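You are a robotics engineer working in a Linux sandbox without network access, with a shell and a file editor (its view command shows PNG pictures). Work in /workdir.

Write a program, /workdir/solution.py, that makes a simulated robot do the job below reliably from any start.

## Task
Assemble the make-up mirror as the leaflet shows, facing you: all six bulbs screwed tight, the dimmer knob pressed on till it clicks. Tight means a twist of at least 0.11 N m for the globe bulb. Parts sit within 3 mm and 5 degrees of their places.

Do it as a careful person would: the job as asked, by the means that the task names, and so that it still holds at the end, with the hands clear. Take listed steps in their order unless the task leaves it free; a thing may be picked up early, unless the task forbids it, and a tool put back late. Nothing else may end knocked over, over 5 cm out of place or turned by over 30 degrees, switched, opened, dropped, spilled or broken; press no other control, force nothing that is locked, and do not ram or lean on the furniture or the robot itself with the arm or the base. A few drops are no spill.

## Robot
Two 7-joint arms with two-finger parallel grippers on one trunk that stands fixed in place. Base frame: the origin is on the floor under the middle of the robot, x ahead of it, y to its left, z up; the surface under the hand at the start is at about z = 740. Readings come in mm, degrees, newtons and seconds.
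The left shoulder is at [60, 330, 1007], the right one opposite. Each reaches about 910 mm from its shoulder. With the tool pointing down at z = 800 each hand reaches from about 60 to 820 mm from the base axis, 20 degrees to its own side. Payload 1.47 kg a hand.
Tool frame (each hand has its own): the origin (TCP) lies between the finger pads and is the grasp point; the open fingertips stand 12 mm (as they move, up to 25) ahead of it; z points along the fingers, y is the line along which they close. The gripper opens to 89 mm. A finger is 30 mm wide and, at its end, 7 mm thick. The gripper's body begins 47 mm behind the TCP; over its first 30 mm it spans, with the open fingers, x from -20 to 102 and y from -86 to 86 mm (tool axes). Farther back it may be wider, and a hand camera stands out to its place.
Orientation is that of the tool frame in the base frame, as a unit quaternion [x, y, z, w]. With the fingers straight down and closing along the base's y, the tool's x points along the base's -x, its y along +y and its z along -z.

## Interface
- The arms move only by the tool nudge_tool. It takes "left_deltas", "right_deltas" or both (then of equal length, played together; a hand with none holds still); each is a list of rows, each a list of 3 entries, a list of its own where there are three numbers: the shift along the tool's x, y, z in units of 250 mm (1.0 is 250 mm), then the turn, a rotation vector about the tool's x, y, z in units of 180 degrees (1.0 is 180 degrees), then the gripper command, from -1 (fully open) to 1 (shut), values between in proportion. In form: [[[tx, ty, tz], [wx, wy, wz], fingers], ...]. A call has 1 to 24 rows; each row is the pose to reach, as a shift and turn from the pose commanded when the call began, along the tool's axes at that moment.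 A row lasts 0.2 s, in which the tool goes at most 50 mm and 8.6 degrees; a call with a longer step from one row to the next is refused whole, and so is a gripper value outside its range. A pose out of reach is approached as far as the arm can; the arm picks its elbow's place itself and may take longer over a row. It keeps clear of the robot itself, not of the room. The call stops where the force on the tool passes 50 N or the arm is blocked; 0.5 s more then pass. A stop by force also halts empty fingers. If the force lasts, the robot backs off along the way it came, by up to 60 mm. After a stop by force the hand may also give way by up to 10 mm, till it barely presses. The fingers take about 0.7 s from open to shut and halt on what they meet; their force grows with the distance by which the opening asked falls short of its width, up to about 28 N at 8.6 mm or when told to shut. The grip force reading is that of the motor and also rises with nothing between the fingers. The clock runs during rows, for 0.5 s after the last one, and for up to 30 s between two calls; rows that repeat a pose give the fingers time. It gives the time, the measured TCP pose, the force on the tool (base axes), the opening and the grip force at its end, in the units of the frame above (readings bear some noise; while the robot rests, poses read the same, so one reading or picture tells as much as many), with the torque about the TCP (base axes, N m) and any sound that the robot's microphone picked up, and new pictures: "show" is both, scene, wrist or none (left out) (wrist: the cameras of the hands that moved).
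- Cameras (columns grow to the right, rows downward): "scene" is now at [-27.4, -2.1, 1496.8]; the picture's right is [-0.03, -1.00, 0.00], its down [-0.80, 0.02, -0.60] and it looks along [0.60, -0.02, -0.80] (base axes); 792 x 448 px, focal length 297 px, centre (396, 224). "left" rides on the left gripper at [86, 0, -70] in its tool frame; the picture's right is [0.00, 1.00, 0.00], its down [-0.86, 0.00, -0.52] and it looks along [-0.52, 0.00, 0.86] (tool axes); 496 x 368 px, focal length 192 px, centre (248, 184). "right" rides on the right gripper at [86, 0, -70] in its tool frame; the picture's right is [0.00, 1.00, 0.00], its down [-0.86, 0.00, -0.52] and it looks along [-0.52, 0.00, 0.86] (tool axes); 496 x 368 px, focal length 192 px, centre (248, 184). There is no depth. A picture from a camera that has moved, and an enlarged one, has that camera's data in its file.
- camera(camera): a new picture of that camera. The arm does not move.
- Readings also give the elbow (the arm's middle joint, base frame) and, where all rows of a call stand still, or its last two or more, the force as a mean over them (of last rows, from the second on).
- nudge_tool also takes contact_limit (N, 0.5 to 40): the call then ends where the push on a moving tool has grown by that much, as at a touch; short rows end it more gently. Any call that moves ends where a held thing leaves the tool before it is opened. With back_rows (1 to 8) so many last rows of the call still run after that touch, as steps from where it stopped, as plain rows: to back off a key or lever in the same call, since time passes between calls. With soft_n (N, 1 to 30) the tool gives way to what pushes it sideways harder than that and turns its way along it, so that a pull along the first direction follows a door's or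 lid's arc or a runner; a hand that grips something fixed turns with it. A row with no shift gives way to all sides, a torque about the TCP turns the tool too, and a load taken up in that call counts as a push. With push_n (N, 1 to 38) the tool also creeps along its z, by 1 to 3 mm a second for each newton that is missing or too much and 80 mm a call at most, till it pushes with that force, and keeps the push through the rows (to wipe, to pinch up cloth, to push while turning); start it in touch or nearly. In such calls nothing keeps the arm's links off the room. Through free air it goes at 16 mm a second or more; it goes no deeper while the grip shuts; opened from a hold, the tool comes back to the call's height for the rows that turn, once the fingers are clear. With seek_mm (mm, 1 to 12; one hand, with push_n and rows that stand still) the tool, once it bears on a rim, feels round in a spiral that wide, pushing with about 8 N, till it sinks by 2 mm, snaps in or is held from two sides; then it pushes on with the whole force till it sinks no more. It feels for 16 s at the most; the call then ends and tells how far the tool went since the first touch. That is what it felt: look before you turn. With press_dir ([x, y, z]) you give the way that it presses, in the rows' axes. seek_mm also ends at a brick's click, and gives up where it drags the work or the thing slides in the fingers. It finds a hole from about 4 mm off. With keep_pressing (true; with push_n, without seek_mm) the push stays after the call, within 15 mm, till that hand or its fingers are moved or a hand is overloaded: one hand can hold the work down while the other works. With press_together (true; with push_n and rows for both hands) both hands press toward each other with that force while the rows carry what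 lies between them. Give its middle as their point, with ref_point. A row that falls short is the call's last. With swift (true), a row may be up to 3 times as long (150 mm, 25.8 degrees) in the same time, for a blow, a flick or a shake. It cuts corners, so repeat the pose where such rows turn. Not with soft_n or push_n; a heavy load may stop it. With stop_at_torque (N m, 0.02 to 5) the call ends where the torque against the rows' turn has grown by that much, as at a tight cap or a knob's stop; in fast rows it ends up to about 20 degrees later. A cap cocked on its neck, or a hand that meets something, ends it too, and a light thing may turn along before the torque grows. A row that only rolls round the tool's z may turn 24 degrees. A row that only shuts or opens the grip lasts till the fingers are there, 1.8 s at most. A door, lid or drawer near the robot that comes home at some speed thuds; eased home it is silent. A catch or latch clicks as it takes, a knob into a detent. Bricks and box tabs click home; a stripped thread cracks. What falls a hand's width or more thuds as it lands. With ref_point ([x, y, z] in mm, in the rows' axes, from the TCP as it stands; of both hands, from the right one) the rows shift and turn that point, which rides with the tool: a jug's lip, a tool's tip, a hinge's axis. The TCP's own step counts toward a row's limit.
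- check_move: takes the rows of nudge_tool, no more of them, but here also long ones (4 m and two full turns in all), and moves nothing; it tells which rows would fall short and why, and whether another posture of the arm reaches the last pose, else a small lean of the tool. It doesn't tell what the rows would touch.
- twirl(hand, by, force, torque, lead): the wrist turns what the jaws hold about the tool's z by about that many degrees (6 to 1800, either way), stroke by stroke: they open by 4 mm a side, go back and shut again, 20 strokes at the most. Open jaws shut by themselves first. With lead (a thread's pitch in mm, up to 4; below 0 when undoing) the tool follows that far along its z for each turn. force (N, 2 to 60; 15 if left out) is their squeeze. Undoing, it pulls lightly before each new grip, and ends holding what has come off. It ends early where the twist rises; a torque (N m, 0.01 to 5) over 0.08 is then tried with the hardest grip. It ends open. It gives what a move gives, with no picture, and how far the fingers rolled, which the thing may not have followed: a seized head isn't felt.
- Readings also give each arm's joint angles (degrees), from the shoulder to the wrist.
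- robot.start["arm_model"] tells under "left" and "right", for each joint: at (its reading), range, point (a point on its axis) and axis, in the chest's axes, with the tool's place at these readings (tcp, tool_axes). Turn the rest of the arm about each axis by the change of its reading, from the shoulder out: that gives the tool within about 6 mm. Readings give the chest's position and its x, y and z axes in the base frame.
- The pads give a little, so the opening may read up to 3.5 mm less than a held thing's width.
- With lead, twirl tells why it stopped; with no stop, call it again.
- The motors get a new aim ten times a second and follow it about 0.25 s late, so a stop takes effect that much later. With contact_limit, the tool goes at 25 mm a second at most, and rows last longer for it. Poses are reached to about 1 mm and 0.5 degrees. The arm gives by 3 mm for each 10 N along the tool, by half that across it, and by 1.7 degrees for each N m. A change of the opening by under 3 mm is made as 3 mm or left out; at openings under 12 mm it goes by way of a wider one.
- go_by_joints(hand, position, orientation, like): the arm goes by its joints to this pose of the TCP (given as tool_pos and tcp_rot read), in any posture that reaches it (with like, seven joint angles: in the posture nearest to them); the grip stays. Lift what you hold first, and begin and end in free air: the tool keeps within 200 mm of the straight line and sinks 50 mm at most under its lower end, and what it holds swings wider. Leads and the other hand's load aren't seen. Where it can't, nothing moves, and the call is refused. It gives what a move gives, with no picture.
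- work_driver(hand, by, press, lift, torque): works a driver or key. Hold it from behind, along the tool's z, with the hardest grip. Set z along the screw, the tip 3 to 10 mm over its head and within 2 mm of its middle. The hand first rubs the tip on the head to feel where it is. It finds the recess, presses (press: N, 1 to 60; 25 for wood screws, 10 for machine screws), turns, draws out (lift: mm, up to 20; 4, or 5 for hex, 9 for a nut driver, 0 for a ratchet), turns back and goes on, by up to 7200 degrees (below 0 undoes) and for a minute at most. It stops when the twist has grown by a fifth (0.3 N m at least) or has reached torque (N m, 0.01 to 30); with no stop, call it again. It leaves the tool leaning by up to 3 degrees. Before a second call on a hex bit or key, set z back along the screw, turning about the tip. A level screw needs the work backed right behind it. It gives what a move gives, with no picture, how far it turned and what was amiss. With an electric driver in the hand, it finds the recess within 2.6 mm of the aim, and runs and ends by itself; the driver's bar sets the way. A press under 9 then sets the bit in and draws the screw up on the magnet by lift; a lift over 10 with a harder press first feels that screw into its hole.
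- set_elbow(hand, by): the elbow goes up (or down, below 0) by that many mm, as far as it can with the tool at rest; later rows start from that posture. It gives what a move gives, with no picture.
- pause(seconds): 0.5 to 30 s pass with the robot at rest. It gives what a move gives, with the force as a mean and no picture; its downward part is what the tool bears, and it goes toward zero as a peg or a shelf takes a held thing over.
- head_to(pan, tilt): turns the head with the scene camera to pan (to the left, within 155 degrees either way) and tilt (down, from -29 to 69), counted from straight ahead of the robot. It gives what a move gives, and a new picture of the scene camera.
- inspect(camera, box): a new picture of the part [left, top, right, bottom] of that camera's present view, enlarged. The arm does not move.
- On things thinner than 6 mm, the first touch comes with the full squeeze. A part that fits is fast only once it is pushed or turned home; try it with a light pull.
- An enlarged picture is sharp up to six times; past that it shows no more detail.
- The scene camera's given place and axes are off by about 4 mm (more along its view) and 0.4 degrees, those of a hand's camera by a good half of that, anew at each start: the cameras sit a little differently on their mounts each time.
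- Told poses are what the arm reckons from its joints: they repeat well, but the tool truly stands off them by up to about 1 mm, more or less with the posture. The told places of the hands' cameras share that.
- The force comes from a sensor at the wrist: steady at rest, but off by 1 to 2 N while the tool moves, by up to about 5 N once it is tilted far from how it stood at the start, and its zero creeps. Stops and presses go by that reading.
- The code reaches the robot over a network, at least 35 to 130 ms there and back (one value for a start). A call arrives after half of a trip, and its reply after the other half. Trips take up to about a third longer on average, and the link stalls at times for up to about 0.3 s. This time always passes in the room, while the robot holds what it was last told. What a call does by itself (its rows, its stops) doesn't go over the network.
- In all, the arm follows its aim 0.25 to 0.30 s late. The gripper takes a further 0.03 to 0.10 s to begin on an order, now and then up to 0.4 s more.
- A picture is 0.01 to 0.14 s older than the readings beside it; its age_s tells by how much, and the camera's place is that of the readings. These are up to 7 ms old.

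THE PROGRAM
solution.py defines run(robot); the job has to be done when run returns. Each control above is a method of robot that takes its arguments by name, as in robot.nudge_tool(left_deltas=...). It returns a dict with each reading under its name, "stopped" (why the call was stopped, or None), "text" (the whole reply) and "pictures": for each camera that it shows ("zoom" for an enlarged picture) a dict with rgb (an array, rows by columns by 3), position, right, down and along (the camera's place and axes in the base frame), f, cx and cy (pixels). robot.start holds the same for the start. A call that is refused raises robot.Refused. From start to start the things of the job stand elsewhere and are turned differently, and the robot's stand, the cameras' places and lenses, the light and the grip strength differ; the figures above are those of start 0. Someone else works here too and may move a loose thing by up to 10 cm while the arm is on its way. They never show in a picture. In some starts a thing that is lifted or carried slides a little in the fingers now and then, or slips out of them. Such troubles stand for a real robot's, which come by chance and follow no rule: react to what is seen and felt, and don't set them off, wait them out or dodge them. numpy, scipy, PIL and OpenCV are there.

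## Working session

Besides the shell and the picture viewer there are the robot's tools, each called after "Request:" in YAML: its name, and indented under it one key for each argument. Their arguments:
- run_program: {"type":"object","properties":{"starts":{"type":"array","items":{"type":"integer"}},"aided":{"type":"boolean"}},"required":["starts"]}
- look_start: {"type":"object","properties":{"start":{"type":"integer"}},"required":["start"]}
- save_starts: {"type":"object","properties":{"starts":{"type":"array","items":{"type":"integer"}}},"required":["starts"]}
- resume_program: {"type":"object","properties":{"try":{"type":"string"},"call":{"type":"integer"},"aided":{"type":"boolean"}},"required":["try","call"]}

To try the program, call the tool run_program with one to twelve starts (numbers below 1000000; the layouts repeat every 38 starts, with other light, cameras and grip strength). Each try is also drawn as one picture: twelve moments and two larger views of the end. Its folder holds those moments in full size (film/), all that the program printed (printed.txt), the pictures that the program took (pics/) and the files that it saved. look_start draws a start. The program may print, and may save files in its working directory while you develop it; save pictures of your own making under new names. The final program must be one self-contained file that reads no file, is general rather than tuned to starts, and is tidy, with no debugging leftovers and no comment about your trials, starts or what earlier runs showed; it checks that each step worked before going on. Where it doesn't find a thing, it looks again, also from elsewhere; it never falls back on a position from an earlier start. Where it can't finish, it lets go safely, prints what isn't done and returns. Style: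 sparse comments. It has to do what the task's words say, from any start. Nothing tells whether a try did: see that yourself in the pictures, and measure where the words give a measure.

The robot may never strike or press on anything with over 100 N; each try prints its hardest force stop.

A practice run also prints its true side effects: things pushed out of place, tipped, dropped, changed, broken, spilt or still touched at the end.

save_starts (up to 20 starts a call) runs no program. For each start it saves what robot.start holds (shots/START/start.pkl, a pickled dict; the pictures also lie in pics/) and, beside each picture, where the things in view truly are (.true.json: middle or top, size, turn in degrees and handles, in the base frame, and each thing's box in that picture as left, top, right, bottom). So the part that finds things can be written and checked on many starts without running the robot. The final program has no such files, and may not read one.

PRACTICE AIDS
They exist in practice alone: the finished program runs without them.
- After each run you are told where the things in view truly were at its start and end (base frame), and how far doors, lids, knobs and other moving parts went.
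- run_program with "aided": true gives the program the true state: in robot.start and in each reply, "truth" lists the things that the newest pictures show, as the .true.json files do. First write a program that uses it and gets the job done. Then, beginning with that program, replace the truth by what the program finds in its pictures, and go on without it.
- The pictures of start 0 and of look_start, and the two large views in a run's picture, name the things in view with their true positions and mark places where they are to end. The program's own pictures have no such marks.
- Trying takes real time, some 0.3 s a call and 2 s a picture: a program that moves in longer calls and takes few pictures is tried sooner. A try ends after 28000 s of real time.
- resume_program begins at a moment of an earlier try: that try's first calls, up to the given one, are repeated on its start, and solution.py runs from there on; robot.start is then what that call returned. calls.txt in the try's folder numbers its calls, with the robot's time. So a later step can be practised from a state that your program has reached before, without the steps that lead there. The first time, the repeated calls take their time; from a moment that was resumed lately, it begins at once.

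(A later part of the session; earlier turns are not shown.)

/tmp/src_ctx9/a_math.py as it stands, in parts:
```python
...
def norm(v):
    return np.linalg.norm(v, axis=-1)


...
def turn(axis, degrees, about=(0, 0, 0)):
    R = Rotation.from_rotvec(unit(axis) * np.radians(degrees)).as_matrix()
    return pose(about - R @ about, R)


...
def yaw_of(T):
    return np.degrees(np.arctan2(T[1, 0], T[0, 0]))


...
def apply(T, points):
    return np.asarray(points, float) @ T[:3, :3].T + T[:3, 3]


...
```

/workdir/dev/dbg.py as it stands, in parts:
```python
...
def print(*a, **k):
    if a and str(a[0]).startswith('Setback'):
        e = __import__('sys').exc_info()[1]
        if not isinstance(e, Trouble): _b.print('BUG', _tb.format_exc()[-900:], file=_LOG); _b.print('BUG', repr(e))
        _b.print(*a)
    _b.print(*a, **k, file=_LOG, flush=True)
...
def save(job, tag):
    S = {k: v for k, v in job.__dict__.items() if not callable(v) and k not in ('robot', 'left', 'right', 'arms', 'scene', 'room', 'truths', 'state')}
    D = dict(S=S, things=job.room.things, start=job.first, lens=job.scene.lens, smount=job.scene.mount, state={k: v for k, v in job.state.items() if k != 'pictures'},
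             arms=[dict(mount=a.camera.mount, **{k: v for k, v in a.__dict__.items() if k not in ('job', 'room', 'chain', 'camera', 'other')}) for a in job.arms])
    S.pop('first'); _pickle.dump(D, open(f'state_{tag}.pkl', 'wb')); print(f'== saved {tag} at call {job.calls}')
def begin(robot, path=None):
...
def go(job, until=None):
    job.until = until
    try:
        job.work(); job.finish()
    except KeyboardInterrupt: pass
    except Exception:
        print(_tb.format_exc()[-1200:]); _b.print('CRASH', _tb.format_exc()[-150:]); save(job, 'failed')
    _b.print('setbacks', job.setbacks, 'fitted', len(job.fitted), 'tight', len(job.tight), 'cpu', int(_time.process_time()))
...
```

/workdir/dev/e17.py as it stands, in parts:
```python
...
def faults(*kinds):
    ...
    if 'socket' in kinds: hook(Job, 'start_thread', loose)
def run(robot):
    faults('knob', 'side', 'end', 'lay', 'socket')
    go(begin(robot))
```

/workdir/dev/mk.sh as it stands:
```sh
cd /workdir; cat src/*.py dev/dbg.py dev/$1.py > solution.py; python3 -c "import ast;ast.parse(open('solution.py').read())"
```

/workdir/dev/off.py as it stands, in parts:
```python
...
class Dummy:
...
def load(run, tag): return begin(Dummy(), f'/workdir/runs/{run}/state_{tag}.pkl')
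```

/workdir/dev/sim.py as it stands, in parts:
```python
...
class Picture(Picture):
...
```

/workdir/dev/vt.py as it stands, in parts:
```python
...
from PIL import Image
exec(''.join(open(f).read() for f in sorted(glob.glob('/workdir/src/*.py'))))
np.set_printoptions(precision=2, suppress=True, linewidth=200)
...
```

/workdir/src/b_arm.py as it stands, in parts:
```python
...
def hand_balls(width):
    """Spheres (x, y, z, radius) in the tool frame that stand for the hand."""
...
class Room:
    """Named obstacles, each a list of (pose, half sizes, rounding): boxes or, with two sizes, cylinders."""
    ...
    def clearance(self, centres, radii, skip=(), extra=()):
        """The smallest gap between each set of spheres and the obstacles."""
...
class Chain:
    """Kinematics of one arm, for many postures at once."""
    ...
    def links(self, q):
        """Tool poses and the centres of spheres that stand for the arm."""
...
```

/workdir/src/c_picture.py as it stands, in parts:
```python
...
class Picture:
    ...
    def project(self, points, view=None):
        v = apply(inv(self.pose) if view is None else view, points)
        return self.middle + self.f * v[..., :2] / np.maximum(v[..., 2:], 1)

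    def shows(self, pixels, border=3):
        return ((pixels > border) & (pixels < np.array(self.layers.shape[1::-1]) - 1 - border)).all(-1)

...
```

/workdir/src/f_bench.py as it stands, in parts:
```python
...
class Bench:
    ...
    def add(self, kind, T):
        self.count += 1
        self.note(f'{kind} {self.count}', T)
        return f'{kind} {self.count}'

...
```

```bash
cd /workdir && cat > dev/e21.py <<'EOF'
exec(compile(E17, 'e17', 'exec'))
def run(robot):
    faults('dropknob', 'dropdish')
    go(begin(robot), lambda j: 'dish' in j.fitted)
EOF
python3 - <<'EOF'
s=open('/workdir/dev/e17.py').read()
s=s[:s.index('def run(robot)')]
open('/workdir/dev/e21.py','w').write(s+'''def run(robot):
    faults('dropknob', 'dropdish')
    go(begin(robot), lambda j: 'dish' in j.fitted)
''')
EOF
sh dev/mk.sh e21; cat > dev/unused.py <<'EOF'
import ast,glob,re,collections,builtins
src=''.join(open(f).read() for f in sorted(glob.glob('/workdir/src/*.py')))
t=ast.parse(src)
loads=collections.Counter(); attrs=collections.Counter(); aset=collections.Counter()
for n in ast.walk(t):
    if isinstance(n,ast.Name) and isinstance(n.ctx,ast.Load): loads[n.id]+=1
    if isinstance(n,ast.Attribute): (attrs if isinstance(n.ctx,ast.Load) else aset)[n.attr]+=1
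top=set()
for n in t.body:
    if isinstance(n,(ast.FunctionDef,ast.ClassDef)):
        top.add(n.name)
        if not loads[n.name]: print('unused top',n.name)
    if isinstance(n,ast.Assign):
        for x in ast.walk(n.targets[0]):
            if isinstance(x,ast.Name):
                top.add(x.id)
                if not loads[x.id]: print('unused const',x.id)
    if isinstance(n,ast.ClassDef):
        for m in n.body:
            if isinstance(m,ast.FunctionDef) and not attrs[m.name] and not m.name.startswith('__'): print('unused method',n.name,m.name)
for a in aset:
    if not attrs[a]: print('attr never read',a)
for f in ast.walk(t):
    if isinstance(f,ast.FunctionDef):
        L={n.id for n in ast.walk(f) if isinstance(n,ast.Name) and isinstance(n.ctx,ast.Load)}
        S={n.id for n in ast.walk(f) if isinstance(n,ast.Name) and isinstance(n.ctx,ast.Store)}|{a.arg for a in f.args.args}
        u=S-L-{'_','self'}
        if u: print('unused local',f.name,u)
# optional arguments that no call sets
calls=collections.defaultdict(list)
for n in ast.walk(t):
    if isinstance(n,ast.Call):
        name=n.func.attr if isinstance(n.func,ast.Attribute) else getattr(n.func,'id',None)
        calls[name].append(n)
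for f in ast.walk(t):
    if isinstance(f,ast.FunctionDef) and f.args.defaults:
        args=[a.arg for a in f.args.args if a.arg!='self']
        for a in args[-len(f.args.defaults):]:
            i=args.index(a)
            if not any(len(c.args)>i or any(k.arg in (a,None) for k in c.keywords) or any(isinstance(x,ast.Starred) for x in c.args) for c in calls[f.name]): print('option never set',f.name,a)
print('longest lines',sorted((len(l) for l in src.split('\n')),reverse=True)[:20], sum(len(l)>120 for l in src.split('\n')), sum(len(l)>130 for l in src.split('\n')))
EOF
python3 dev/unused.py
```

```text
unused const HOLDER_TOP
unused top run
unused local tongue_outline {'eye'}
unused local holder_outline {'eye'}
unused local table_outline {'eye'}
unused local leaflet_outline {'eye'}
unused local find_frame {'share'}
unused local find_leaflet {'score'}
unused local look_round {'score'}
unused local look_at_foot {'score'}
option never set oblong sense
option never set frame_outline n
option never set insert force
option never set plan enough
option never set shows border
longest lines [149, 143, 142, 142, 141, 140, 139, 138, 138, 138, 138, 138, 137, 135, 134, 133, 132, 131, 130, 130] 58 18
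```

Request:
run_program:
  starts: [40,45,53,59]
  aided: true

```text
start 40: the program ran to its end; ended at 239 s after 178 calls; force stops 0; side effects: none; picture: runs/042_start40/film.png
truly, at the start (base frame, mm): mirror foot middle [641.0, -9.0, 767.0], turned 14.0 degrees; mirror frame middle [368.0, 46.0, 789.0], turned 5.0 degrees; ring dish middle [535.0, 335.0, 761.0], turned -90.0 degrees; dimmer knob middle [538.0, -273.0, 757.0], turned -145.0 degrees; globe bulb middle [465.0, 341.0, 764.0], turned 78.0 degrees; globe bulb middle [560.0, 469.0, 759.0], turned -52.0 degrees; globe bulb middle [583.0, 318.0, 764.0], turned 148.0 degrees; globe bulb middle [434.0, -280.0, 765.0], turned -130.0 degrees; globe bulb middle [492.0, -192.0, 778.0], turned -88.0 degrees; globe bulb middle [587.0, -206.0, 764.0], turned 102.0 degrees; frame rest middle [369.0, 42.0, 756.0], turned -85.0 degrees; grey bulb board middle [505.0, 305.0, 750.0], turned -90.0 degrees; black bulb board middle [508.0, -222.0, 750.0], turned -88.0 degrees
truly, at the end (base frame, mm): mirror foot middle [547.0, 17.0, 767.0], turned -90.0 degrees; mirror frame middle [368.0, 46.0, 789.0], turned 5.0 degrees; ring dish middle [529.0, 77.0, 773.0], turned -162.0 degrees; dimmer knob middle [525.0, -49.0, 770.0], turned -89.0 degrees; globe bulb middle [465.0, 341.0, 764.0], turned 78.0 degrees; globe bulb middle [560.0, 469.0, 759.0], turned -52.0 degrees; globe bulb middle [583.0, 318.0, 764.0], turned 148.0 degrees; globe bulb middle [434.0, -280.0, 765.0], turned -130.0 degrees; globe bulb middle [492.0, -192.0, 778.0], turned -88.0 degrees; globe bulb middle [579.0, -207.0, 764.0], turned 150.0 degrees; frame rest middle [369.0, 42.0, 756.0], turned -85.0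 degrees; grey bulb board middle [505.0, 305.0, 750.0], turned -90.0 degrees; black bulb board middle [508.0, -222.0, 750.0], turned -88.0 degrees; bulb mirror leaflet middle [832.0, 373.0, 873.0], turned -86.0 degrees
Setback: injected drop.
Setback: injected drop.
setbacks 2 fitted 3 tight 0 cpu 53

start 45: the program ran to its end; ended at 226 s after 173 calls; force stops 0; side effects: none; picture: runs/042_start45/film.png
truly, at the start (base frame, mm): mirror foot middle [643.0, -3.0, 767.0], turned -106.0 degrees; mirror frame middle [428.0, 37.0, 789.0], turned 0.0 degrees; ring dish middle [557.0, 328.0, 761.0], turned 112.0 degrees; dimmer knob middle [492.0, -282.0, 757.0], turned -154.0 degrees; globe bulb middle [466.0, 347.0, 764.0], turned 68.0 degrees; globe bulb middle [354.0, 216.0, 756.0], turned 55.0 degrees; globe bulb middle [628.0, 248.0, 764.0], turned 52.0 degrees; globe bulb middle [425.0, -259.0, 761.0], turned -176.0 degrees; globe bulb middle [630.0, -266.0, 764.0], turned -42.0 degrees; globe bulb middle [546.0, -271.0, 764.0], turned -129.0 degrees; frame rest middle [428.0, 33.0, 756.0], turned -90.0 degrees; black bulb board middle [543.0, -227.0, 750.0], turned -86.0 degrees; grey bulb board middle [555.0, 306.0, 750.0], turned -94.0 degrees
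truly, at the end (base frame, mm): mirror foot middle [599.0, 19.0, 767.0], turned -90.0 degrees; mirror frame middle [428.0, 37.0, 789.0], turned 0.0 degrees; ring dish middle [581.0, 78.0, 773.0], turned 84.0 degrees; dimmer knob middle [577.0, -47.0, 770.0], turned -90.0 degrees; globe bulb middle [466.0, 347.0, 764.0], turned 68.0 degrees; globe bulb middle [354.0, 216.0, 756.0], turned 55.0 degrees; globe bulb middle [628.0, 248.0, 764.0], turned 52.0 degrees; globe bulb middle [425.0, -259.0, 761.0], turned -176.0 degrees; globe bulb middle [630.0, -266.0, 764.0], turned -42.0 degrees; globe bulb middle [546.0, -271.0, 764.0], turned -129.0 degrees; frame rest middle [428.0, 33.0, 756.0], turned -90.0 degrees; grey bulb board middle [555.0, 306.0, 750.0], turned -94.0 degrees; black bulb board middle [543.0, -227.0, 750.0], turned -86.0 degrees; bulb mirror leaflet middle [855.0, 337.0, 873.0], turned -91.0 degrees
Setback: injected drop.
Setback: injected drop.
setbacks 2 fitted 3 tight 0 cpu 50

start 53: the program ran to its end; ended at 315 s after 244 calls; force stops 0; side effects: none; picture: runs/042_start53/film.png
truly, at the start (base frame, mm): mirror foot middle [682.0, 60.0, 767.0], turned -9.0 degrees; mirror frame middle [431.0, 35.0, 789.0], turned -6.0 degrees; ring dish middle [585.0, 335.0, 761.0], turned -90.0 degrees; dimmer knob middle [497.0, -278.0, 757.0], turned 122.0 degrees; globe bulb middle [580.0, 159.0, 756.0], turned 12.0 degrees; globe bulb middle [660.0, 362.0, 767.0], turned 68.0 degrees; globe bulb middle [500.0, 334.0, 764.0], turned -73.0 degrees; globe bulb middle [512.0, -198.0, 765.0], turned -57.0 degrees; globe bulb middle [616.0, -282.0, 764.0], turned 126.0 degrees; globe bulb middle [593.0, -64.0, 756.0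], turned 180.0 degrees; grey bulb board middle [555.0, 305.0, 750.0], turned -90.0 degrees; frame rest middle [430.0, 31.0, 756.0], turned -96.0 degrees; black bulb board middle [557.0, -253.0, 750.0], turned -91.0 degrees; bulb mirror leaflet middle [813.0, 397.0, 873.0], turned -87.0 degrees
truly, at the end (base frame, mm): mirror foot middle [604.0, 11.0, 767.0], turned -90.0 degrees; mirror frame middle [431.0, 35.0, 789.0], turned -6.0 degrees; ring dish middle [587.0, 70.0, 773.0], turned -148.0 degrees; dimmer knob middle [583.0, -55.0, 770.0], turned -88.0 degrees; globe bulb middle [383.0, 461.0, 756.0], turned -76.0 degrees; globe bulb middle [660.0, 362.0, 767.0], turned 69.0 degrees; globe bulb middle [500.0, 334.0, 764.0], turned -73.0 degrees; globe bulb middle [515.0, -198.0, 764.0], turned -45.0 degrees; globe bulb middle [617.0, -282.0, 764.0], turned 126.0 degrees; globe bulb middle [603.0, -224.0, 778.0], turned -14.0 degrees; frame rest middle [430.0, 31.0, 756.0], turned -96.0 degrees; grey bulb board middle [555.0, 305.0, 750.0], turned -90.0 degrees; black bulb board middle [558.0, -253.0, 750.0], turned -91.0 degrees; bulb mirror leaflet middle [813.0, 397.0, 873.0], turned -87.0 degrees
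Setback: the foot is not where it was.
Setback: injected drop.
Setback: injected drop.
setbacks 3 fitted 3 tight 0 cpu 62

start 59: the program ran to its end; ended at 299 s after 235 calls; force stops 0; side effects: none; picture: runs/042_start59/film.png
truly, at the start (base frame, mm): mirror foot middle [744.0, -135.0, 767.0], turned -135.0 degrees; mirror frame middle [483.0, -120.0, 789.0], turned 3.0 degrees; ring dish middle [624.0, 200.0, 761.0], turned -179.0 degrees; dimmer knob middle [685.0, -438.0, 757.0], turned 139.0 degrees; globe bulb middle [630.0, 94.0, 768.0], turned 95.0 degrees; globe bulb middle [655.0, 261.0, 756.0], turned -54.0 degrees; globe bulb middle [715.0, 60.0, 756.0], turned -114.0 degrees; globe bulb middle [595.0, -391.0, 764.0], turned -30.0 degrees; globe bulb middle [526.0, -426.0, 764.0], turned 100.0 degrees; globe bulb middle [726.0, -367.0, 760.0], turned 57.0 degrees; grey bulb board middle [605.0, 155.0, 750.0], turned -90.0 degrees; frame rest middle [483.0, -124.0, 756.0], turned -87.0 degrees; black bulb board middle [605.0, -385.0, 750.0], turned -90.0 degrees
truly, at the end (base frame, mm): mirror foot middle [651.0, -76.0, 767.0], turned -90.0 degrees; mirror frame middle [483.0, -120.0, 789.0], turned 3.0 degrees; ring dish middle [634.0, -16.0, 773.0], turned 174.0 degrees; dimmer knob middle [629.0, -142.0, 770.0], turned -89.0 degrees; globe bulb middle [630.0, 94.0, 768.0], turned 98.0 degrees; globe bulb middle [655.0, 261.0, 756.0], turned -54.0 degrees; globe bulb middle [590.0, 126.0, 778.0], turned -167.0 degrees; globe bulb middle [595.0, -391.0, 764.0], turned -30.0 degrees; globe bulb middle [526.0, -426.0, 764.0], turned 100.0 degrees; globe bulb middle [726.0, -367.0, 760.0], turned 57.0 degrees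; grey bulb board middle [605.0, 155.0, 750.0], turned -90.0 degrees; frame rest middle [483.0, -124.0, 756.0], turned -87.0 degrees; bulb mirror leaflet middle [917.0, 225.0, 873.0], turned -89.0 degrees; black bulb board middle [605.0, -385.0, 750.0], turned -90.0 degrees
Setback: the fingers met something by the foot.
Setback: injected drop.
Setback: injected drop.
setbacks 3 fitted 3 tight 0 cpu 58
```

```bash
cd /workdir && grep -n -B14 -A22 "Setback: the foot is not" runs/042_start53/log.txt | cut -c1-230; echo ======; grep -n -B12 -A16 "Setback: the fingers met" runs/042_start59/log.txt | cut -c1-260
```

```text
129-#104 t=128.3 nudg10 R contact_limit=2.5 p=[604.2 -213.6 808.3] F=[0.4 0.6 0.1] T=[-0.09 0.10 -0.08] op=38.9 q=[5 56 37 77 -65 102 -33] stopped in row 6 (right hand): the force on the tool changed by as much as was asked; the c
130-#105 t=129.7 nudg4 R push_n=5 p=[604.9 -214.0 804.7] F=[-0.3 0.6 -0.3] T=[-0.10 0.10 -0.06] op=38.9 q=[5 56 37 76 -65 101 -33] 
131-#106 t=130.7 nudg1 R  p=[605.0 -212.9 805.0] F=[0.7 0.6 0.0] T=[-0.09 0.06 -0.06] op=51.2 q=[5 56 37 76 -65 101 -33] 
132-#107 t=131.9 nudg3 R  p=[607.7 -164.1 846.2] F=[1.0 0.8 -0.1] T=[-0.11 0.08 -0.09] op=51.2 q=[13 58 37 65 -63 108 -37] 
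133-#109 t=133.8 go_b R like=[6 25 24 86 -42 103 -24] off=0 p=[551.7 -261.3 1000.4] F=[1.1 0.9 0.3] T=[-0.10 0.12 -0.08] op=51.5 q=[6 25 24 87 -42 103 -24] 
134-#110 t=135.5 go_b R like=[-1 -9 12 108 -21 98 -12] off=1 p=[432.0 -348.0 1083.8] F=[0.4 0.4 -0.3] T=[-0.08 0.06 0.00] op=51.5 q=[0 -8 11 108 -21 98 -12] 
135-#111 t=136.9 go_b R like=[-8 -42 0 130 0 92 0] off=0 p=[315.3 -365.8 1102.0] F=[0.1 0.0 0.4] T=[-0.01 0.01 0.00] op=51.2 q=[-8 -42 0 130 0 92 -0] 
136->> take left foot
137-#112 t=139.4 go_b L like=[2 -17 1 117 -2 76 6] off=0 p=[468.3 322.7 1076.1] F=[0.0 -0.1 0.5] T=[0.01 -0.01 0.00] op=51.2 q=[1 -17 1 117 -2 76 6] 
138-#113 t=140.9 go_b L like=[11 9 2 104 -4 59 11] off=5 p=[599.3 224.8 992.9] F=[0.3 -0.4 0.6] T=[0.04 0.04 0.00] op=51.2 q=[6 8 6 104 -5 59 11] 
139-#114 t=142.2 go_b L like=[20 34 3 91 -6 43 16] off=1 p=[670.8 93.8 861.0] F=[0.5 -0.3 0.4] T=[0.02 0.05 0.01] op=51.2 q=[18 34 4 91 -7 44 17] 
140-#115 t=144.0 nudg2 L  p=[670.3 92.2 858.5] F=[0.0 -0.2 0.7] T=[0.04 0.00 0.00] op=44.6 q=[18 34 4 92 -7 42 17] 
141-!! take: the foot is not where it was
142-!! turn_foot: the foot is not where it was
143:Setback: the foot is not where it was.
144->> clear_hand left
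145->> clear_hand right
146->> survey
147-#117 t=146.2 go_b L like=[10 9 3 105 -5 59 11] off=1 p=[600.7 225.1 991.0] F=[0.2 -0.2 0.5] T=[0.03 0.01 0.00] op=44.6 q=[11 8 2 105 -5 59 11] 
148-#118 t=147.5 go_b L like=[1 -17 1 117 -2 75 6] off=0 p=[469.8 322.5 1074.9] F=[-0.3 0.1 0.5] T=[-0.01 -0.04 0.00] op=44.6 q=[1 -17 2 118 -2 75 6] 
149-#119 t=149.6 go_b L like=[-8 -42 0 130 0 92 0] off=0 p=[316.2 365.9 1102.4] F=[0.0 0.2 0.3] T=[-0.03 0.00 0.01] op=44.6 q=[-8 -42 -0 130 -0 92 0] 
150-    frame at [431.7 36.2 789.0] err [0.7 1.2 0.0] yaw -5.5/-6.0 tilt 0.0/0 (#125)
151-    foot at [758.6 88.6 766.9] err [1.6 1.6 -0.1] yaw -7.7/-8.0 tilt 0.0/0 (#125)
152-    knob at [500.2 -276.9 757.0] err [2.2 1.1 -0.0] yaw 0.0/122.0 tilt 0.0/0 (#125)
153-    dish at [585.8 335.9 761.0] err [0.8 0.9 0.0] yaw -0.0/-90.0 tilt 0.0/0 (#125)
154-    bulb 21 at [605.3 -223.0 778.3] err [2.3 1.0 0.3] yaw -26.6/-14.0 tilt 0.0/0 (#125)
155-    bulb 22 at [505.8 -193.4 757.3] err [-9.2 4.6 -6.7] yaw -26.6/-45.0 tilt 0.0/69 (#125)
156-    bulb 23 at [374.6 453.5 749.3] err [-8.4 -7.5 -6.7] yaw -26.6/-76.0 tilt 0.0/70 (#125)
157-    bulb 24 at [611.5 -287.1 757.3] err [-5.5 -5.1 -6.7] yaw -26.6/126.0 tilt 0.0/69 (#125)
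158-    bulb 25 at [501.8 345.0 757.3] err [1.8 11.0 -6.7] yaw -26.6/-73.0 tilt 0.0/69 (#125)
159-    bulb 26 at [648.6 364.3 757.3] err [-11.4 2.3 -9.7] yaw -26.6/68.0 tilt 0.0/88 (#125)
160-== saved c125 at call 125
161->> turn_foot
162->> take left foot
163-#126 t=154.8 go_b L like=[-2 -23 0 124 -10 71 11] off=1 p=[455.5 379.8 1080.8] F=[0.7 -0.5 0.3] T=[0.04 0.08 0.03] op=44.6 q=[-2 -23 0 123 -10 71 11] 
164-#127 t=156.0 go_b L like=[3 -4 0 117 -20 50 22] off=5 p=[586.9 341.8 1032.3] F=[0.2 -0.9 -0.2] T=[0.12 -0.03 0.06] op=44.6 q=[-2 -4 6 117 -19 50 22] 
165-#128 t=157.3 go_b L like=[9 15 0 111 -29 29 33] off=0 p=[683.4 250.9 955.0] F=[0.3 -1.5 0.8] T=[0.16 0.06 0.12] op=44.6 q=[9 15 0 111 -30 29 34] 
======
102-#89 t=109.1 go_b L like=[-23 -24 37 131 -5 68 -23] off=1 p=[432.4 272.1 1004.2] F=[0.0 0.0 -0.1] T=[0.01 0.01 0.01] op=51.3 q=[-22 -24 36 131 -5 68 -23] 
103-#90 t=110.2 go_b L like=[-12 -34 17 138 2 76 -5] off=0 p=[365.0 311.4 1015.2] F=[0.5 -0.2 0.2] T=[0.02 0.06 0.02] op=51.3 q=[-12 -34 17 138 2 76 -5] 
104-#91 t=111.5 go_b L like=[-8 -42 0 130 0 92 0] off=0 p=[316.4 365.3 1102.7] F=[0.3 0.1 -0.1] T=[-0.01 0.04 0.00] op=51.3 q=[-8 -42 -0 130 0 92 0] 
105->> take right foot
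106-#92 t=113.6 go_b R like=[-4 -16 2 120 16 69 -25] off=1 p=[490.6 -287.9 1071.5] F=[-0.1 -0.5 -0.2] T=[0.07 -0.02 0.00] op=88.8 q=[-3 -16 1 120 15 69 -25] 
107-#93 t=115.7 go_b R like=[0 9 4 110 31 46 -51] off=2 p=[636.8 -220.9 991.1] F=[0.3 -0.2 0.2] T=[0.01 0.05 0.03] op=88.8 q=[2 9 2 110 32 46 -51] 
108-#94 t=117.0 go_b R like=[4 35 6 99 47 23 -76] off=2 p=[728.4 -190.2 849.4] F=[-0.1 -0.4 -0.4] T=[0.08 -0.04 0.01] op=88.8 q=[3 34 8 100 45 23 -75] 
109-#95 t=119.3 nudg2 R  p=[730.3 -187.7 848.3] F=[0.3 -0.5 0.0] T=[0.06 0.03 0.05] op=44.0 q=[3 35 8 99 46 22 -76] 
110-#97 t=120.2 nudg1 R  p=[742.2 -162.1 816.3] F=[-3.5 7.9 0.1] T=[0.02 -0.06 -0.14] op=45.6 q=[4 42 9 94 45 21 -75] 
111-#98 t=121.2 nudg7 R contact_limit=5 p=[739.8 -153.3 815.5] F=[-2.1 5.2 0.5] T=[0.28 0.11 0.06] op=45.1 q=[4 42 10 94 45 22 -75] stopped in row 2 (right hand): the force on the tool changed by as much as was asked; the commanded pose now lies on the row's l
112-!! take: the fingers met something by the foot
113-!! turn_foot: the fingers met something by the foot
114:Setback: the fingers met something by the foot.
115->> clear_hand left
116->> clear_hand right
117-#99 t=124.3 nudg5 R contact_limit=15 p=[714.7 -187.3 868.2] F=[-0.2 -0.2 0.2] T=[0.02 -0.01 -0.01] op=44.3 q=[2 31 9 102 45 25 -74] 
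118->> survey
119-#100 t=126.5 go_b R like=[-2 6 6 112 30 47 -50] off=4 p=[622.8 -223.5 997.0] F=[-0.5 -0.2 0.0] T=[0.04 -0.07 -0.02] op=44.3 q=[3 6 2 112 30 47 -50] 
120-#101 t=127.7 go_b R like=[-5 -18 3 121 15 70 -25] off=0 p=[482.6 -290.5 1071.5] F=[-0.7 -0.3 0.0] T=[0.05 -0.09 -0.02] op=44.0 q=[-4 -18 3 121 15 69 -24] 
121-#102 t=129.0 go_b R like=[-8 -42 0 130 0 92 0] off=0 p=[316.6 -365.9 1102.7] F=[-0.2 0.5 -0.1] T=[-0.07 -0.01 0.00] op=44.3 q=[-8 -42 0 130 0 92 0] 
122-    frame at [482.6 -118.7 789.0] err [-0.4 1.3 -0.0] yaw 2.9/3.0 tilt 0.0/0 (#108)
123-    foot at [734.6 -102.5 766.9] err [-0.4 0.5 -0.1] yaw -128.1/-127.0 tilt 0.0/0 (#108)
124-    knob at [683.0 -436.4 757.0] err [-2.0 1.6 0.0] yaw -0.0/139.0 tilt 0.0/0 (#108)
125-    dish at [624.7 201.1 761.0] err [0.7 1.1 0.0] yaw -0.0/-179.0 tilt 0.0/0 (#108)
126-    bulb 21 at [582.0 -389.1 757.3] err [-13.0 1.9 -6.7] yaw -26.6/-30.0 tilt 0.0/69 (#108)
127-    bulb 22 at [590.9 127.1 778.3] err [0.9 1.1 0.3] yaw -26.6/-167.0 tilt 0.0/0 (#108)
128-    bulb 23 at [532.7 -423.7 757.3] err [6.7 2.3 -6.7] yaw -26.6/100.0 tilt 0.0/72 (#108)
129-    bulb 24 at [641.7 94.6 757.3] err [11.7 0.6 -10.7] yaw -26.6/96.0 tilt 0.0/90 (#108)
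130-    bulb 25 at [665.8 267.1 749.3] err [10.8 6.1 -6.7] yaw -26.6/-54.0 tilt 0.0/69 (#108)
```

```bash
cd /workdir && grep -n -B14 -A16 "Setback" runs/041_start25/log.txt | cut -c1-260; echo ======; grep -n -B12 -A12 "Setback" runs/041_start26/log.txt | cut -c1-300
```

```text
112-== saved c121 at call 121
113->> fit_dish
114-#122 t=159.1 go_b R like=[8 12 9 99 -6 70 27] off=2 p=[577.7 -202.7 986.4] F=[0.1 -0.2 0.3] T=[0.02 0.02 -0.01] op=36.4 q=[6 12 11 99 -7 70 28] 
115-#123 t=161.2 go_b R like=[-0 -15 4 114 -3 81 14] off=1 p=[460.6 -312.4 1076.9] F=[0.0 -0.2 -0.1] T=[0.02 0.01 -0.01] op=36.4 q=[-1 -15 5 114 -3 81 13] 
116-#124 t=162.5 go_b R like=[-8 -42 0 130 0 92 0] off=0 p=[316.5 -365.4 1102.2] F=[-0.1 -0.2 0.2] T=[0.03 0.01 -0.01] op=36.4 q=[-8 -42 0 130 -0 92 0] 
117->> look_round left
118-#125 t=165.1 go_b L like=[-20 -19 11 130 19 59 -34] off=1 p=[489.9 341.1 1025.0] F=[0.1 -0.5 0.5] T=[0.09 0.02 0.01] op=88.8 q=[-19 -19 10 130 19 59 -34] 
119-#126 t=166.7 go_b L like=[-32 5 23 129 39 25 -67] off=4 p=[599.1 393.6 919.6] F=[0.1 -1.1 0.5] T=[0.16 0.04 0.08] op=88.8 q=[-28 5 18 129 40 26 -68] 
120->> take left dish
121-#132 t=179.1 nudg7 L  p=[634.0 376.0 850.0] F=[-0.2 0.4 0.1] T=[-0.06 -0.03 0.00] op=66.9 q=[-17 28 14 100 -9 53 -59] 
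122-#134 t=180.8 nudg1 L  p=[634.4 374.5 810.8] F=[0.1 0.3 0.1] T=[-0.04 0.02 0.01] op=66.9 q=[-16 32 14 101 -9 48 -58] 
123-#135 t=182.7 nudg8 L contact_limit=5 p=[635.4 374.9 792.9] F=[-0.2 0.5 1.6] T=[-0.02 -0.04 0.01] op=67.2 q=[-16 33 13 103 -10 45 -57] stopped in row 7 (left hand): the force on the tool changed by as much as was asked; the commanded pose now lies on the ro
124-!! take: the fingers met something by the dish
125-!! fit_dish: the fingers met something by the dish
126:Setback: the fingers met something by the dish.
127->> clear_hand left
128-#136 t=185.9 nudg5 L contact_limit=15 p=[633.2 374.3 856.9] F=[-0.2 0.2 0.1] T=[-0.03 -0.03 0.00] op=66.9 q=[-17 27 14 100 -8 53 -59] 
129->> clear_hand right
130->> survey
131-#137 t=187.1 go_b L like=[-14 4 9 110 -5 66 -39] off=2 p=[548.8 385.2 979.6] F=[0.0 0.7 -0.1] T=[-0.09 0.01 0.00] op=66.9 q=[-16 4 12 110 -6 66 -39] 
132-#138 t=189.1 go_b L like=[-11 -19 5 120 -3 79 -20] off=0 p=[437.3 381.8 1064.7] F=[-0.4 0.3 0.3] T=[-0.05 -0.05 -0.01] op=66.9 q=[-10 -19 4 120 -3 79 -19] 
133-#139 t=190.3 go_b L like=[-8 -42 0 130 0 92 0] off=0 p=[316.5 365.7 1102.1] F=[-0.3 0.1 -0.1] T=[0.00 -0.05 0.01] op=66.9 q=[-8 -42 0 130 -0 92 0] 
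134-== saved c145 at call 145
135->> fit_dish
136->> look_round left
137-#146 t=196.5 nudg10 L  p=[624.5 382.0 918.0] F=[1.0 -1.3 0.8] T=[0.21 0.19 0.05] op=88.8 q=[5 9 -14 123 44 29 -71] 
138->> take left dish
139-#152 t=209.8 nudg9 L  p=[663.0 364.4 849.8] F=[-0.6 0.4 -0.3] T=[-0.06 -0.08 0.01] op=66.9 q=[8 33 -14 92 9 56 -88] 
140-#154 t=211.5 nudg1 L  p=[662.4 362.7 810.9] F=[0.1 0.6 0.1] T=[-0.08 0.01 0.00] op=66.9 q=[7 36 -12 94 9 51 -89] 
141-#155 t=214.5 nudg8 L contact_limit=5 p=[660.4 365.5 777.2] F=[-0.1 0.5 0.3] T=[-0.07 -0.02 0.00] op=66.9 q=[6 39 -11 95 10 47 -90] 
142-#156 t=217.2 nudg1 L  p=[660.6 364.6 777.8] F=[0.0 0.4 0.3] T=[-0.02 0.00 0.01] op=55.2 q=[6 39 -12 95 10 47 -90] 
======
222-#212 t=320.4 nudg10 R contact_limit=2.5 p=[603.3 -313.9 800.6] F=[-1.5 -0.8 1.5] T=[-0.04 -0.26 -0.18] op=39.6 q=[16 52 -41 84 61 95 30] stopped in row 10 (right hand): the force on the tool changed by as much as was asked; the commanded pose now lies on the row's line, as far along as the tool 
223-#213 t=321.4 nudg1 R  p=[603.2 -313.9 800.6] F=[-1.8 -0.7 1.2] T=[-0.02 -0.25 -0.17] op=50.8 q=[16 52 -41 84 61 95 30] 
224-#214 t=322.6 nudg3 R  p=[618.3 -354.2 848.5] F=[-1.6 -0.7 1.1] T=[-0.02 -0.21 -0.17] op=50.8 q=[9 52 -41 74 58 102 33] 
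225-#216 t=324.4 go_b R like=[3 21 -27 93 39 99 22] off=1 p=[539.5 -356.8 988.9] F=[-1.7 -0.7 1.4] T=[-0.03 -0.23 -0.17] op=50.8 q=[3 21 -26 93 38 98 22] 
226-#217 t=326.0 go_b R like=[-2 -11 -14 111 19 95 11] off=0 p=[424.8 -349.0 1074.0] F=[-1.1 -0.5 0.8] T=[0.02 -0.17 -0.08] op=50.8 q=[-3 -10 -13 111 20 95 11] 
227-#218 t=327.5 go_b R like=[-8 -42 0 130 0 92 0] off=0 p=[315.8 -366.0 1102.5] F=[-0.4 -0.1 -0.5] T=[0.00 -0.06 -0.01] op=50.8 q=[-8 -42 -0 130 -0 92 0] 
228->> raise_frame left
229-#219 t=330.1 nudg9 L  p=[446.0 115.7 889.7] F=[-0.3 0.1 -0.2] T=[-0.05 -0.01 0.05] op=47.6 q=[14 0 -6 142 75 56 -44] 
230-#221 t=331.5 nudg3 L  p=[449.1 97.4 809.3] F=[-0.1 -0.2 0.1] T=[0.02 0.00 0.04] op=47.6 q=[16 15 -4 139 86 54 -58] 
231-#222 t=333.0 nudg6 L contact_limit=6 p=[449.5 87.0 802.4] F=[-0.2 -0.7 0.3] T=[0.08 0.01 0.03] op=47.6 q=[16 16 -3 138 88 52 -58] stopped in row 4 (left hand): the force on the tool changed by as much as was asked; the commanded pose now lies on the row's line, as far along as the tool got
232-!! raise_frame: the fingers met something by the frame
233-!! fit_frame: the fingers met something by the frame
234:Setback: the fingers met something by the frame.
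235->> clear_hand left
236-#223 t=336.3 nudg5 L contact_limit=15 p=[446.5 141.2 839.4] F=[-0.4 -0.1 0.2] T=[0.01 -0.02 0.07] op=48.1 q=[12 8 -8 142 77 58 -54] 
237->> clear_hand right
238->> survey
239-#224 t=337.8 go_b L like=[2 -17 -4 136 39 75 -27] off=0 p=[404.7 204.0 990.6] F=[0.1 -0.3 0.2] T=[0.03 -0.01 0.01] op=48.1 q=[2 -17 -4 136 39 74 -27] 
240-#225 t=339.4 go_b L like=[-8 -42 0 130 0 92 0] off=0 p=[316.0 365.8 1102.3] F=[0.1 -0.1 0.0] T=[0.02 0.01 0.01] op=48.1 q=[-8 -42 -0 130 0 92 0] 
241-== saved c231 at call 231
242->> fit_frame
243->> raise_frame left
244-#232 t=343.8 go_b L like=[2 -35 -7 132 12 86 23] off=0 p=[350.3 302.6 1069.5] F=[0.1 -0.2 0.0] T=[0.03 0.00 0.01] op=47.6 q=[2 -35 -7 132 12 86 23] 
245-#233 t=345.1 go_b L like=[12 -28 -14 134 25 80 45] off=0 p=[376.9 242.4 1043.8] F=[-0.4 -0.1 0.0] T=[0.01 -0.05 0.04] op=47.6 q=[12 -28 -14 134 25 80 45] 
246-#234 t=346.4 go_b L like=[21 -21 -21 136 37 74 68] off=2 p=[397.8 190.6 1017.7] F=[-0.3 0.3 -0.1] T=[-0.05 -0.04 0.05] op=47.6 q=[20 -20 -20 136 38 75 68] 
```

```bash
cd /workdir && ls runs/041_start26 | head -30; sed -n 222p runs/041_start26/calls.txt | cut -c1-1500; grep -n "^#222" runs/041_start26/log.txt | cut -c200-700; sed -n 240,262p runs/041_start26/log.txt | cut -c1-220; cat dev/pc.py; cat dev/off.py | head -40
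```

```text
calls.txt
film
film.png
log.txt
pics
printed.txt
solution.py
state_c116.pkl
state_c231.pkl
state_c276.pkl
state_c355.pkl
state_c412.pkl
state_c465.pkl
state_c51.pkl
state_c561.pkl
state_c611.pkl
state_c672.pkl
state_c68.pkl
state_c91.pkl
222 333.0 s nudge_tool
 much as was asked; the commanded pose now lies on the row's line, as far along as the tool got
#225 t=339.4 go_b L like=[-8 -42 0 130 0 92 0] off=0 p=[316.0 365.8 1102.3] F=[0.1 -0.1 0.0] T=[0.02 0.01 0.01] op=48.1 q=[-8 -42 -0 130 0 92 0] 
== saved c231 at call 231
>> fit_frame
>> raise_frame left
#232 t=343.8 go_b L like=[2 -35 -7 132 12 86 23] off=0 p=[350.3 302.6 1069.5] F=[0.1 -0.2 0.0] T=[0.03 0.00 0.01] op=47.6 q=[2 -35 -7 132 12 86 23] 
#233 t=345.1 go_b L like=[12 -28 -14 134 25 80 45] off=0 p=[376.9 242.4 1043.8] F=[-0.4 -0.1 0.0] T=[0.01 -0.05 0.04] op=47.6 q=[12 -28 -14 134 25 80 45] 
#234 t=346.4 go_b L like=[21 -21 -21 136 37 74 68] off=2 p=[397.8 190.6 1017.7] F=[-0.3 0.3 -0.1] T=[-0.05 -0.04 0.05] op=47.6 q=[20 -20 -20 136 38 75 68] 
#235 t=347.6 go_b L like=[31 -14 -28 138 50 68 91] off=2 p=[418.0 150.9 984.8] F=[-0.1 -0.6 -0.4] T=[-0.01 -0.01 0.03] op=48.1 q=[29 -13 -27 138 50 69 91] 
#236 t=348.9 go_b L like=[40 -6 -35 140 62 63 113] off=3 p=[435.4 124.7 941.5] F=[0.0 -0.2 0.2] T=[0.03 0.00 0.03] op=47.6 q=[37 -6 -32 140 62 63 113] 
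#237 t=350.1 go_b L like=[50 1 -42 142 75 57 136] off=12 p=[448.2 115.4 891.8] F=[-0.1 -0.1 0.3] T=[0.02 0.01 0.03] op=48.1 q=[38 1 -30 142 75 57 136] 
#239 t=351.5 nudg3 L  p=[448.0 98.8 808.1] F=[-0.2 -0.4 0.1] T=[0.03 -0.02 0.05] op=48.1 q=[37 16 -26 139 89 58 122] 
#240 t=353.6 nudg6 L contact_limit=6 p=[450.0 74.1 792.2] F=[-0.2 -0.1 0.2] T=[0.01 0.00 0.05] op=47.6 q=[38 20 -24 137 94 58 120] 
#242 t=354.8 nudg1 L  p=[450.4 75.0 792.4] F=[-0.4 1.3 0.2] T=[-0.42 -0.11 0.09] op=34.5 q=[38 21 -24 137 94 59 120] 
#243 t=358.4 nudg15 L  p=[453.0 26.1 930.0] F=[0.6 1.6 -1.0] T=[-0.02 0.07 0.00] op=20.0 q=[43 -0 -20 136 78 48 147] 
#244 t=359.5 nudg1 L  p=[453.2 25.6 929.6] F=[-0.1 2.0 -1.5] T=[-0.01 0.01 0.09] op=26.0 q=[43 -0 -21 136 78 48 147] 
#245 t=361.1 nudg5 L  p=[454.8 -3.5 908.3] F=[-0.2 1.4 -1.8] T=[-0.02 0.00 0.08] op=26.5 q=[45 5 -18 134 84 46 144] 
#246 t=362.1 nudg1 L  p=[454.8 -3.3 908.5] F=[-0.3 0.2 0.3] T=[-0.29 -0.03 0.14] op=20.0 q=[44 5 -18 134 85 47 143] 
#247 t=364.2 nudg7 L  p=[455.2 -4.8 998.9] F=[-0.2 -0.3 -5.1] T=[0.39 0.01 0.05] op=20.0 q=[44 -5 -17 131 70 47 161] 
>> hand_over left
#248 t=365.6 go_b L like=[56 1 -27 115 50 61 149] off=12 p=[443.7 -42.1 1036.1] F=[-0.5 -0.3 -5.0] T=[0.33 -0.14 0.05] op=20.0 q=[45 1 -15 115 50 60 149] 
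#249 t=366.9 go_b L like=[69 7 -37 98 30 75 137] off=1 p=[440.5 -40.0 1061.9] F=[-0.4 -0.2 -4.9] T=[0.18 -0.16 0.02] op=20.0 q=[70 7 -38 98 30 75 137] 
#250 t=368.1 go_b L like=[81 13 -47 82 9 89 125] off=4 p=[450.0 -15.5 1109.9] F=[-0.5 -0.9 -4.6] T=[0.08 -0.08 0.01] op=20.0 q=[78 12 -43 82 9 89 126] 
#251 t=369.1 nudg2 L  p=[448.4 -13.3 1108.8] F=[-0.3 -0.2 -4.6] T=[0.09 -0.05 0.00] op=20.0 q=[78 12 -43 82 8 89 126] 
"""call number -> picture file of a whole try"""
import glob, re
def picmap(run):
    n, out = 0, {}
    calls = [l for l in open(f'/workdir/runs/{run}/calls.txt') if re.match(r'\s*\d+', l)]
    Z = sorted(glob.glob(f'/workdir/runs/{run}/pics/*_zoom.png'), key=lambda f: int(f.split('/')[-1].split('_')[0]))
    I = [int(re.match(r'\s*(\d+)', l)[1]) for l in calls if 'inspect' in l]
    return dict(zip(I, Z))
if __name__ == '__main__':
    import sys
    from PIL import Image
    m = picmap(sys.argv[1]); ims = [Image.open(m[int(c)]).resize((496, 368)) for c in sys.argv[2:]]; w = min(3, len(ims))
    S = Image.new('RGB', (496 * w, 368 * ((len(ims) + w - 1) // w)))
    for i, im in enumerate(ims): S.paste(im, (i % w * 496, i // w * 368))
    S.save('/workdir/v/a.png')
"""offline: load a saved job state"""
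exec(open('/workdir/dev/vt.py').read())
exec(open('/workdir/dev/dbg.py').read())
class Dummy:
    class Refused(Exception): pass
    start = {}
def load(run, tag): return begin(Dummy(), f'/workdir/runs/{run}/state_{tag}.pkl')
```

```bash
cd /workdir && FAKE=1 python3 - <<'EOF'
exec(open('dev/off.py').read())
import builtins
j=load('041_start26','c231')
for n,T in j.places.items(): builtins.print(n, T[:3,3].round(0), round(yaw_of(T)))
arm=j.left
for q in ([16,16,-3,138,88,52,-58],[38,20,-24,137,94,58,120]):
    q=np.radians(q); T,c=arm.chain.links(q)
    builtins.print(T.round(2)); builtins.print('cam',apply(T,(90,0,-80)))
    b=hand_balls(48); P=apply(T,b[:,:3])
    for n in j.room.things:
        g=Room({n:j.room.things[n]}).clearance(P[:,None],b[:,3:4])
        ga=Room({n:j.room.things[n]}).clearance(c[:,None],Chain.RADII[:,None])
        if min(g.min(),ga.min())<40: builtins.print(n,g.min().round(1),b[g.argmin()],ga.min().round(1),ga.argmin())
EOF
python3 dev/pc.py 041_start26 220 238 241
```

```text
frame [457. -41. 781.] 3
board 1 [ 557. -335.  748.] 0
holder 2 [ 482. -305.  761.] 0
holder 3 [ 542. -305.  761.] 0
holder 4 [ 602. -305.  761.] 0
board 5 [557. 204. 748.] 0
holder 6 [482. 174. 761.] 0
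holder 7 [542. 174. 761.] 0
holder 8 [602. 174. 761.] 0
leaflet [738. 304. 740.] 1
rest [457. -41. 781.] 3
foot [621. -13. 740.] -89
knob [600. -79. 779.] -89
dish [602.  47. 785.] -29
bulb 21 [ 542. -304.  789.] -27
bulb 22 [ 602. -306.  789.] -27
bulb 23 [ 480. -310.  789.] -27
bulb 24 [544. 174. 789.] -27
bulb 25 [489. 173. 789.] -27
bulb 26 [603. 174. 789.] -27
[[  1.     0.04   0.06 455.12]
 [  0.07  -0.58  -0.81  89.52]
 [  0.01   0.82  -0.58 805.85]
 [  0.     0.     0.     1.  ]]
cam [539.88 161.22 852.5 ]
table 28.5 [-12.  -27.5  19.5   3.6] 200.0 0
frame 6.2 [-12.  -27.5  19.5   3.6] 150.3 14
board 5 23.4 [  0. -62. -54.  12.] 200.0 0
holder 6 19.8 [  0. -62. -54.  12.] 113.8 14
rest 18.3 [-12.  -27.5  19.5   3.6] 200.0 0
bulb 24 23.9 [ 90.   0. -80.  21.] 102.6 14
bulb 25 5.2 [  4. -28. -71.  25.] 76.9 14
[[ -1.    -0.03   0.06 454.55]
 [ -0.07   0.57  -0.82  76.65]
 [ -0.01  -0.82  -0.57 795.23]
 [  0.     0.     0.     1.  ]]
cam [359.88 136.26 839.77]
table 17.8 [12.  27.5 19.5  3.6] 200.0 0
frame 3.6 [-14.  26.  13.   2.] 133.6 14
board 5 12.2 [  0.  62. -54.  12.] 102.0 14
holder 6 15.3 [  0.  62. -54.  12.] 99.6 14
rest 5.3 [12.  27.5 19.5  3.6] 154.2 14
bulb 25 7.8 [  0.  50. -80.  14.] 62.2 14
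```

View /workdir/v/a.png

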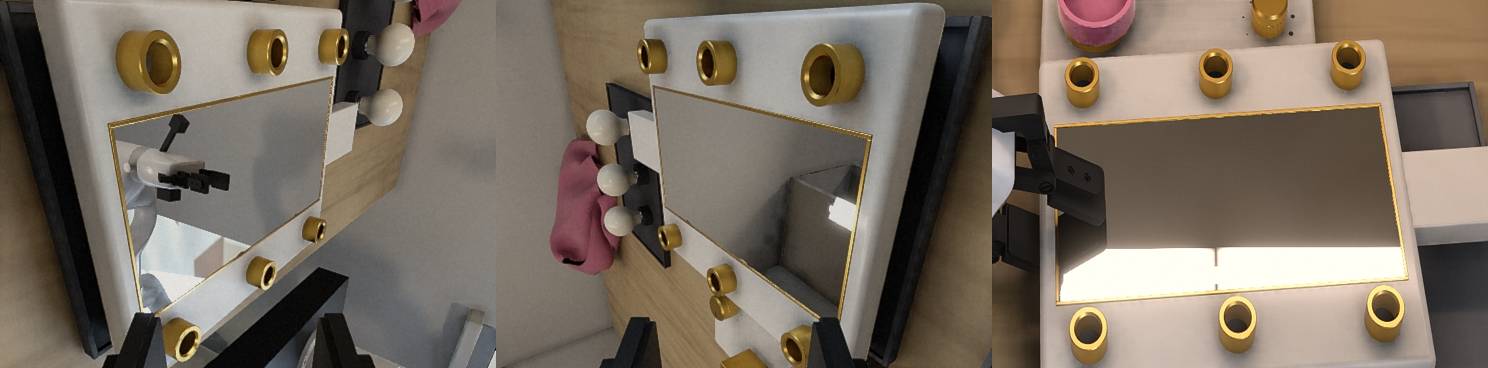

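```bash
cd /workdir && FAKE=1 python3 - <<'EOF'
exec(open('dev/off.py').read())
import builtins, glob, json
from PIL import Image
tiles=[]
for run in sorted(glob.glob('runs/041_start*'))+sorted(glob.glob('runs/042_start*')):
    st=sorted(glob.glob(run+'/state_c*.pkl'),key=lambda f:int(f.split('_c')[-1][:-4]))[0]
    j=begin(Dummy(),st)
    if 'leaflet' not in j.places: builtins.print(run,'no leaflet'); continue
    L=j.places['leaflet']@turn(Y,20)
    best_=None
    for f in sorted(glob.glob(run+'/pics/*_zoom.png'))[:30]:
        d=json.load(open(f[:-4]+'.json'))
        if norm(np.array(d['position'])-(-27,0,1497))>60: continue
        d['rgb']=np.array(Image.open(f).convert('RGB'))
        P=Picture(d,j.scene)
        u,v=np.meshgrid(np.linspace(210,-210,480),np.linspace(297,0,300))
        px=P.project(apply(L,np.dstack([0*u,u,v])))
        s=P.shows(px).mean()
        if best_ is None or s>best_[0]: best_=(s,cv2.remap(d['rgb'],px.astype('f4'),None,cv2.INTER_CUBIC))
    tiles.append(best_[1])
while len(tiles)%4: tiles.append(tiles[0]*0)
Image.fromarray(np.vstack([np.hstack(tiles[i:i+4]) for i in range(0,len(tiles),4)])).save('v/a.png')
EOF
```

```text
(no output)
```

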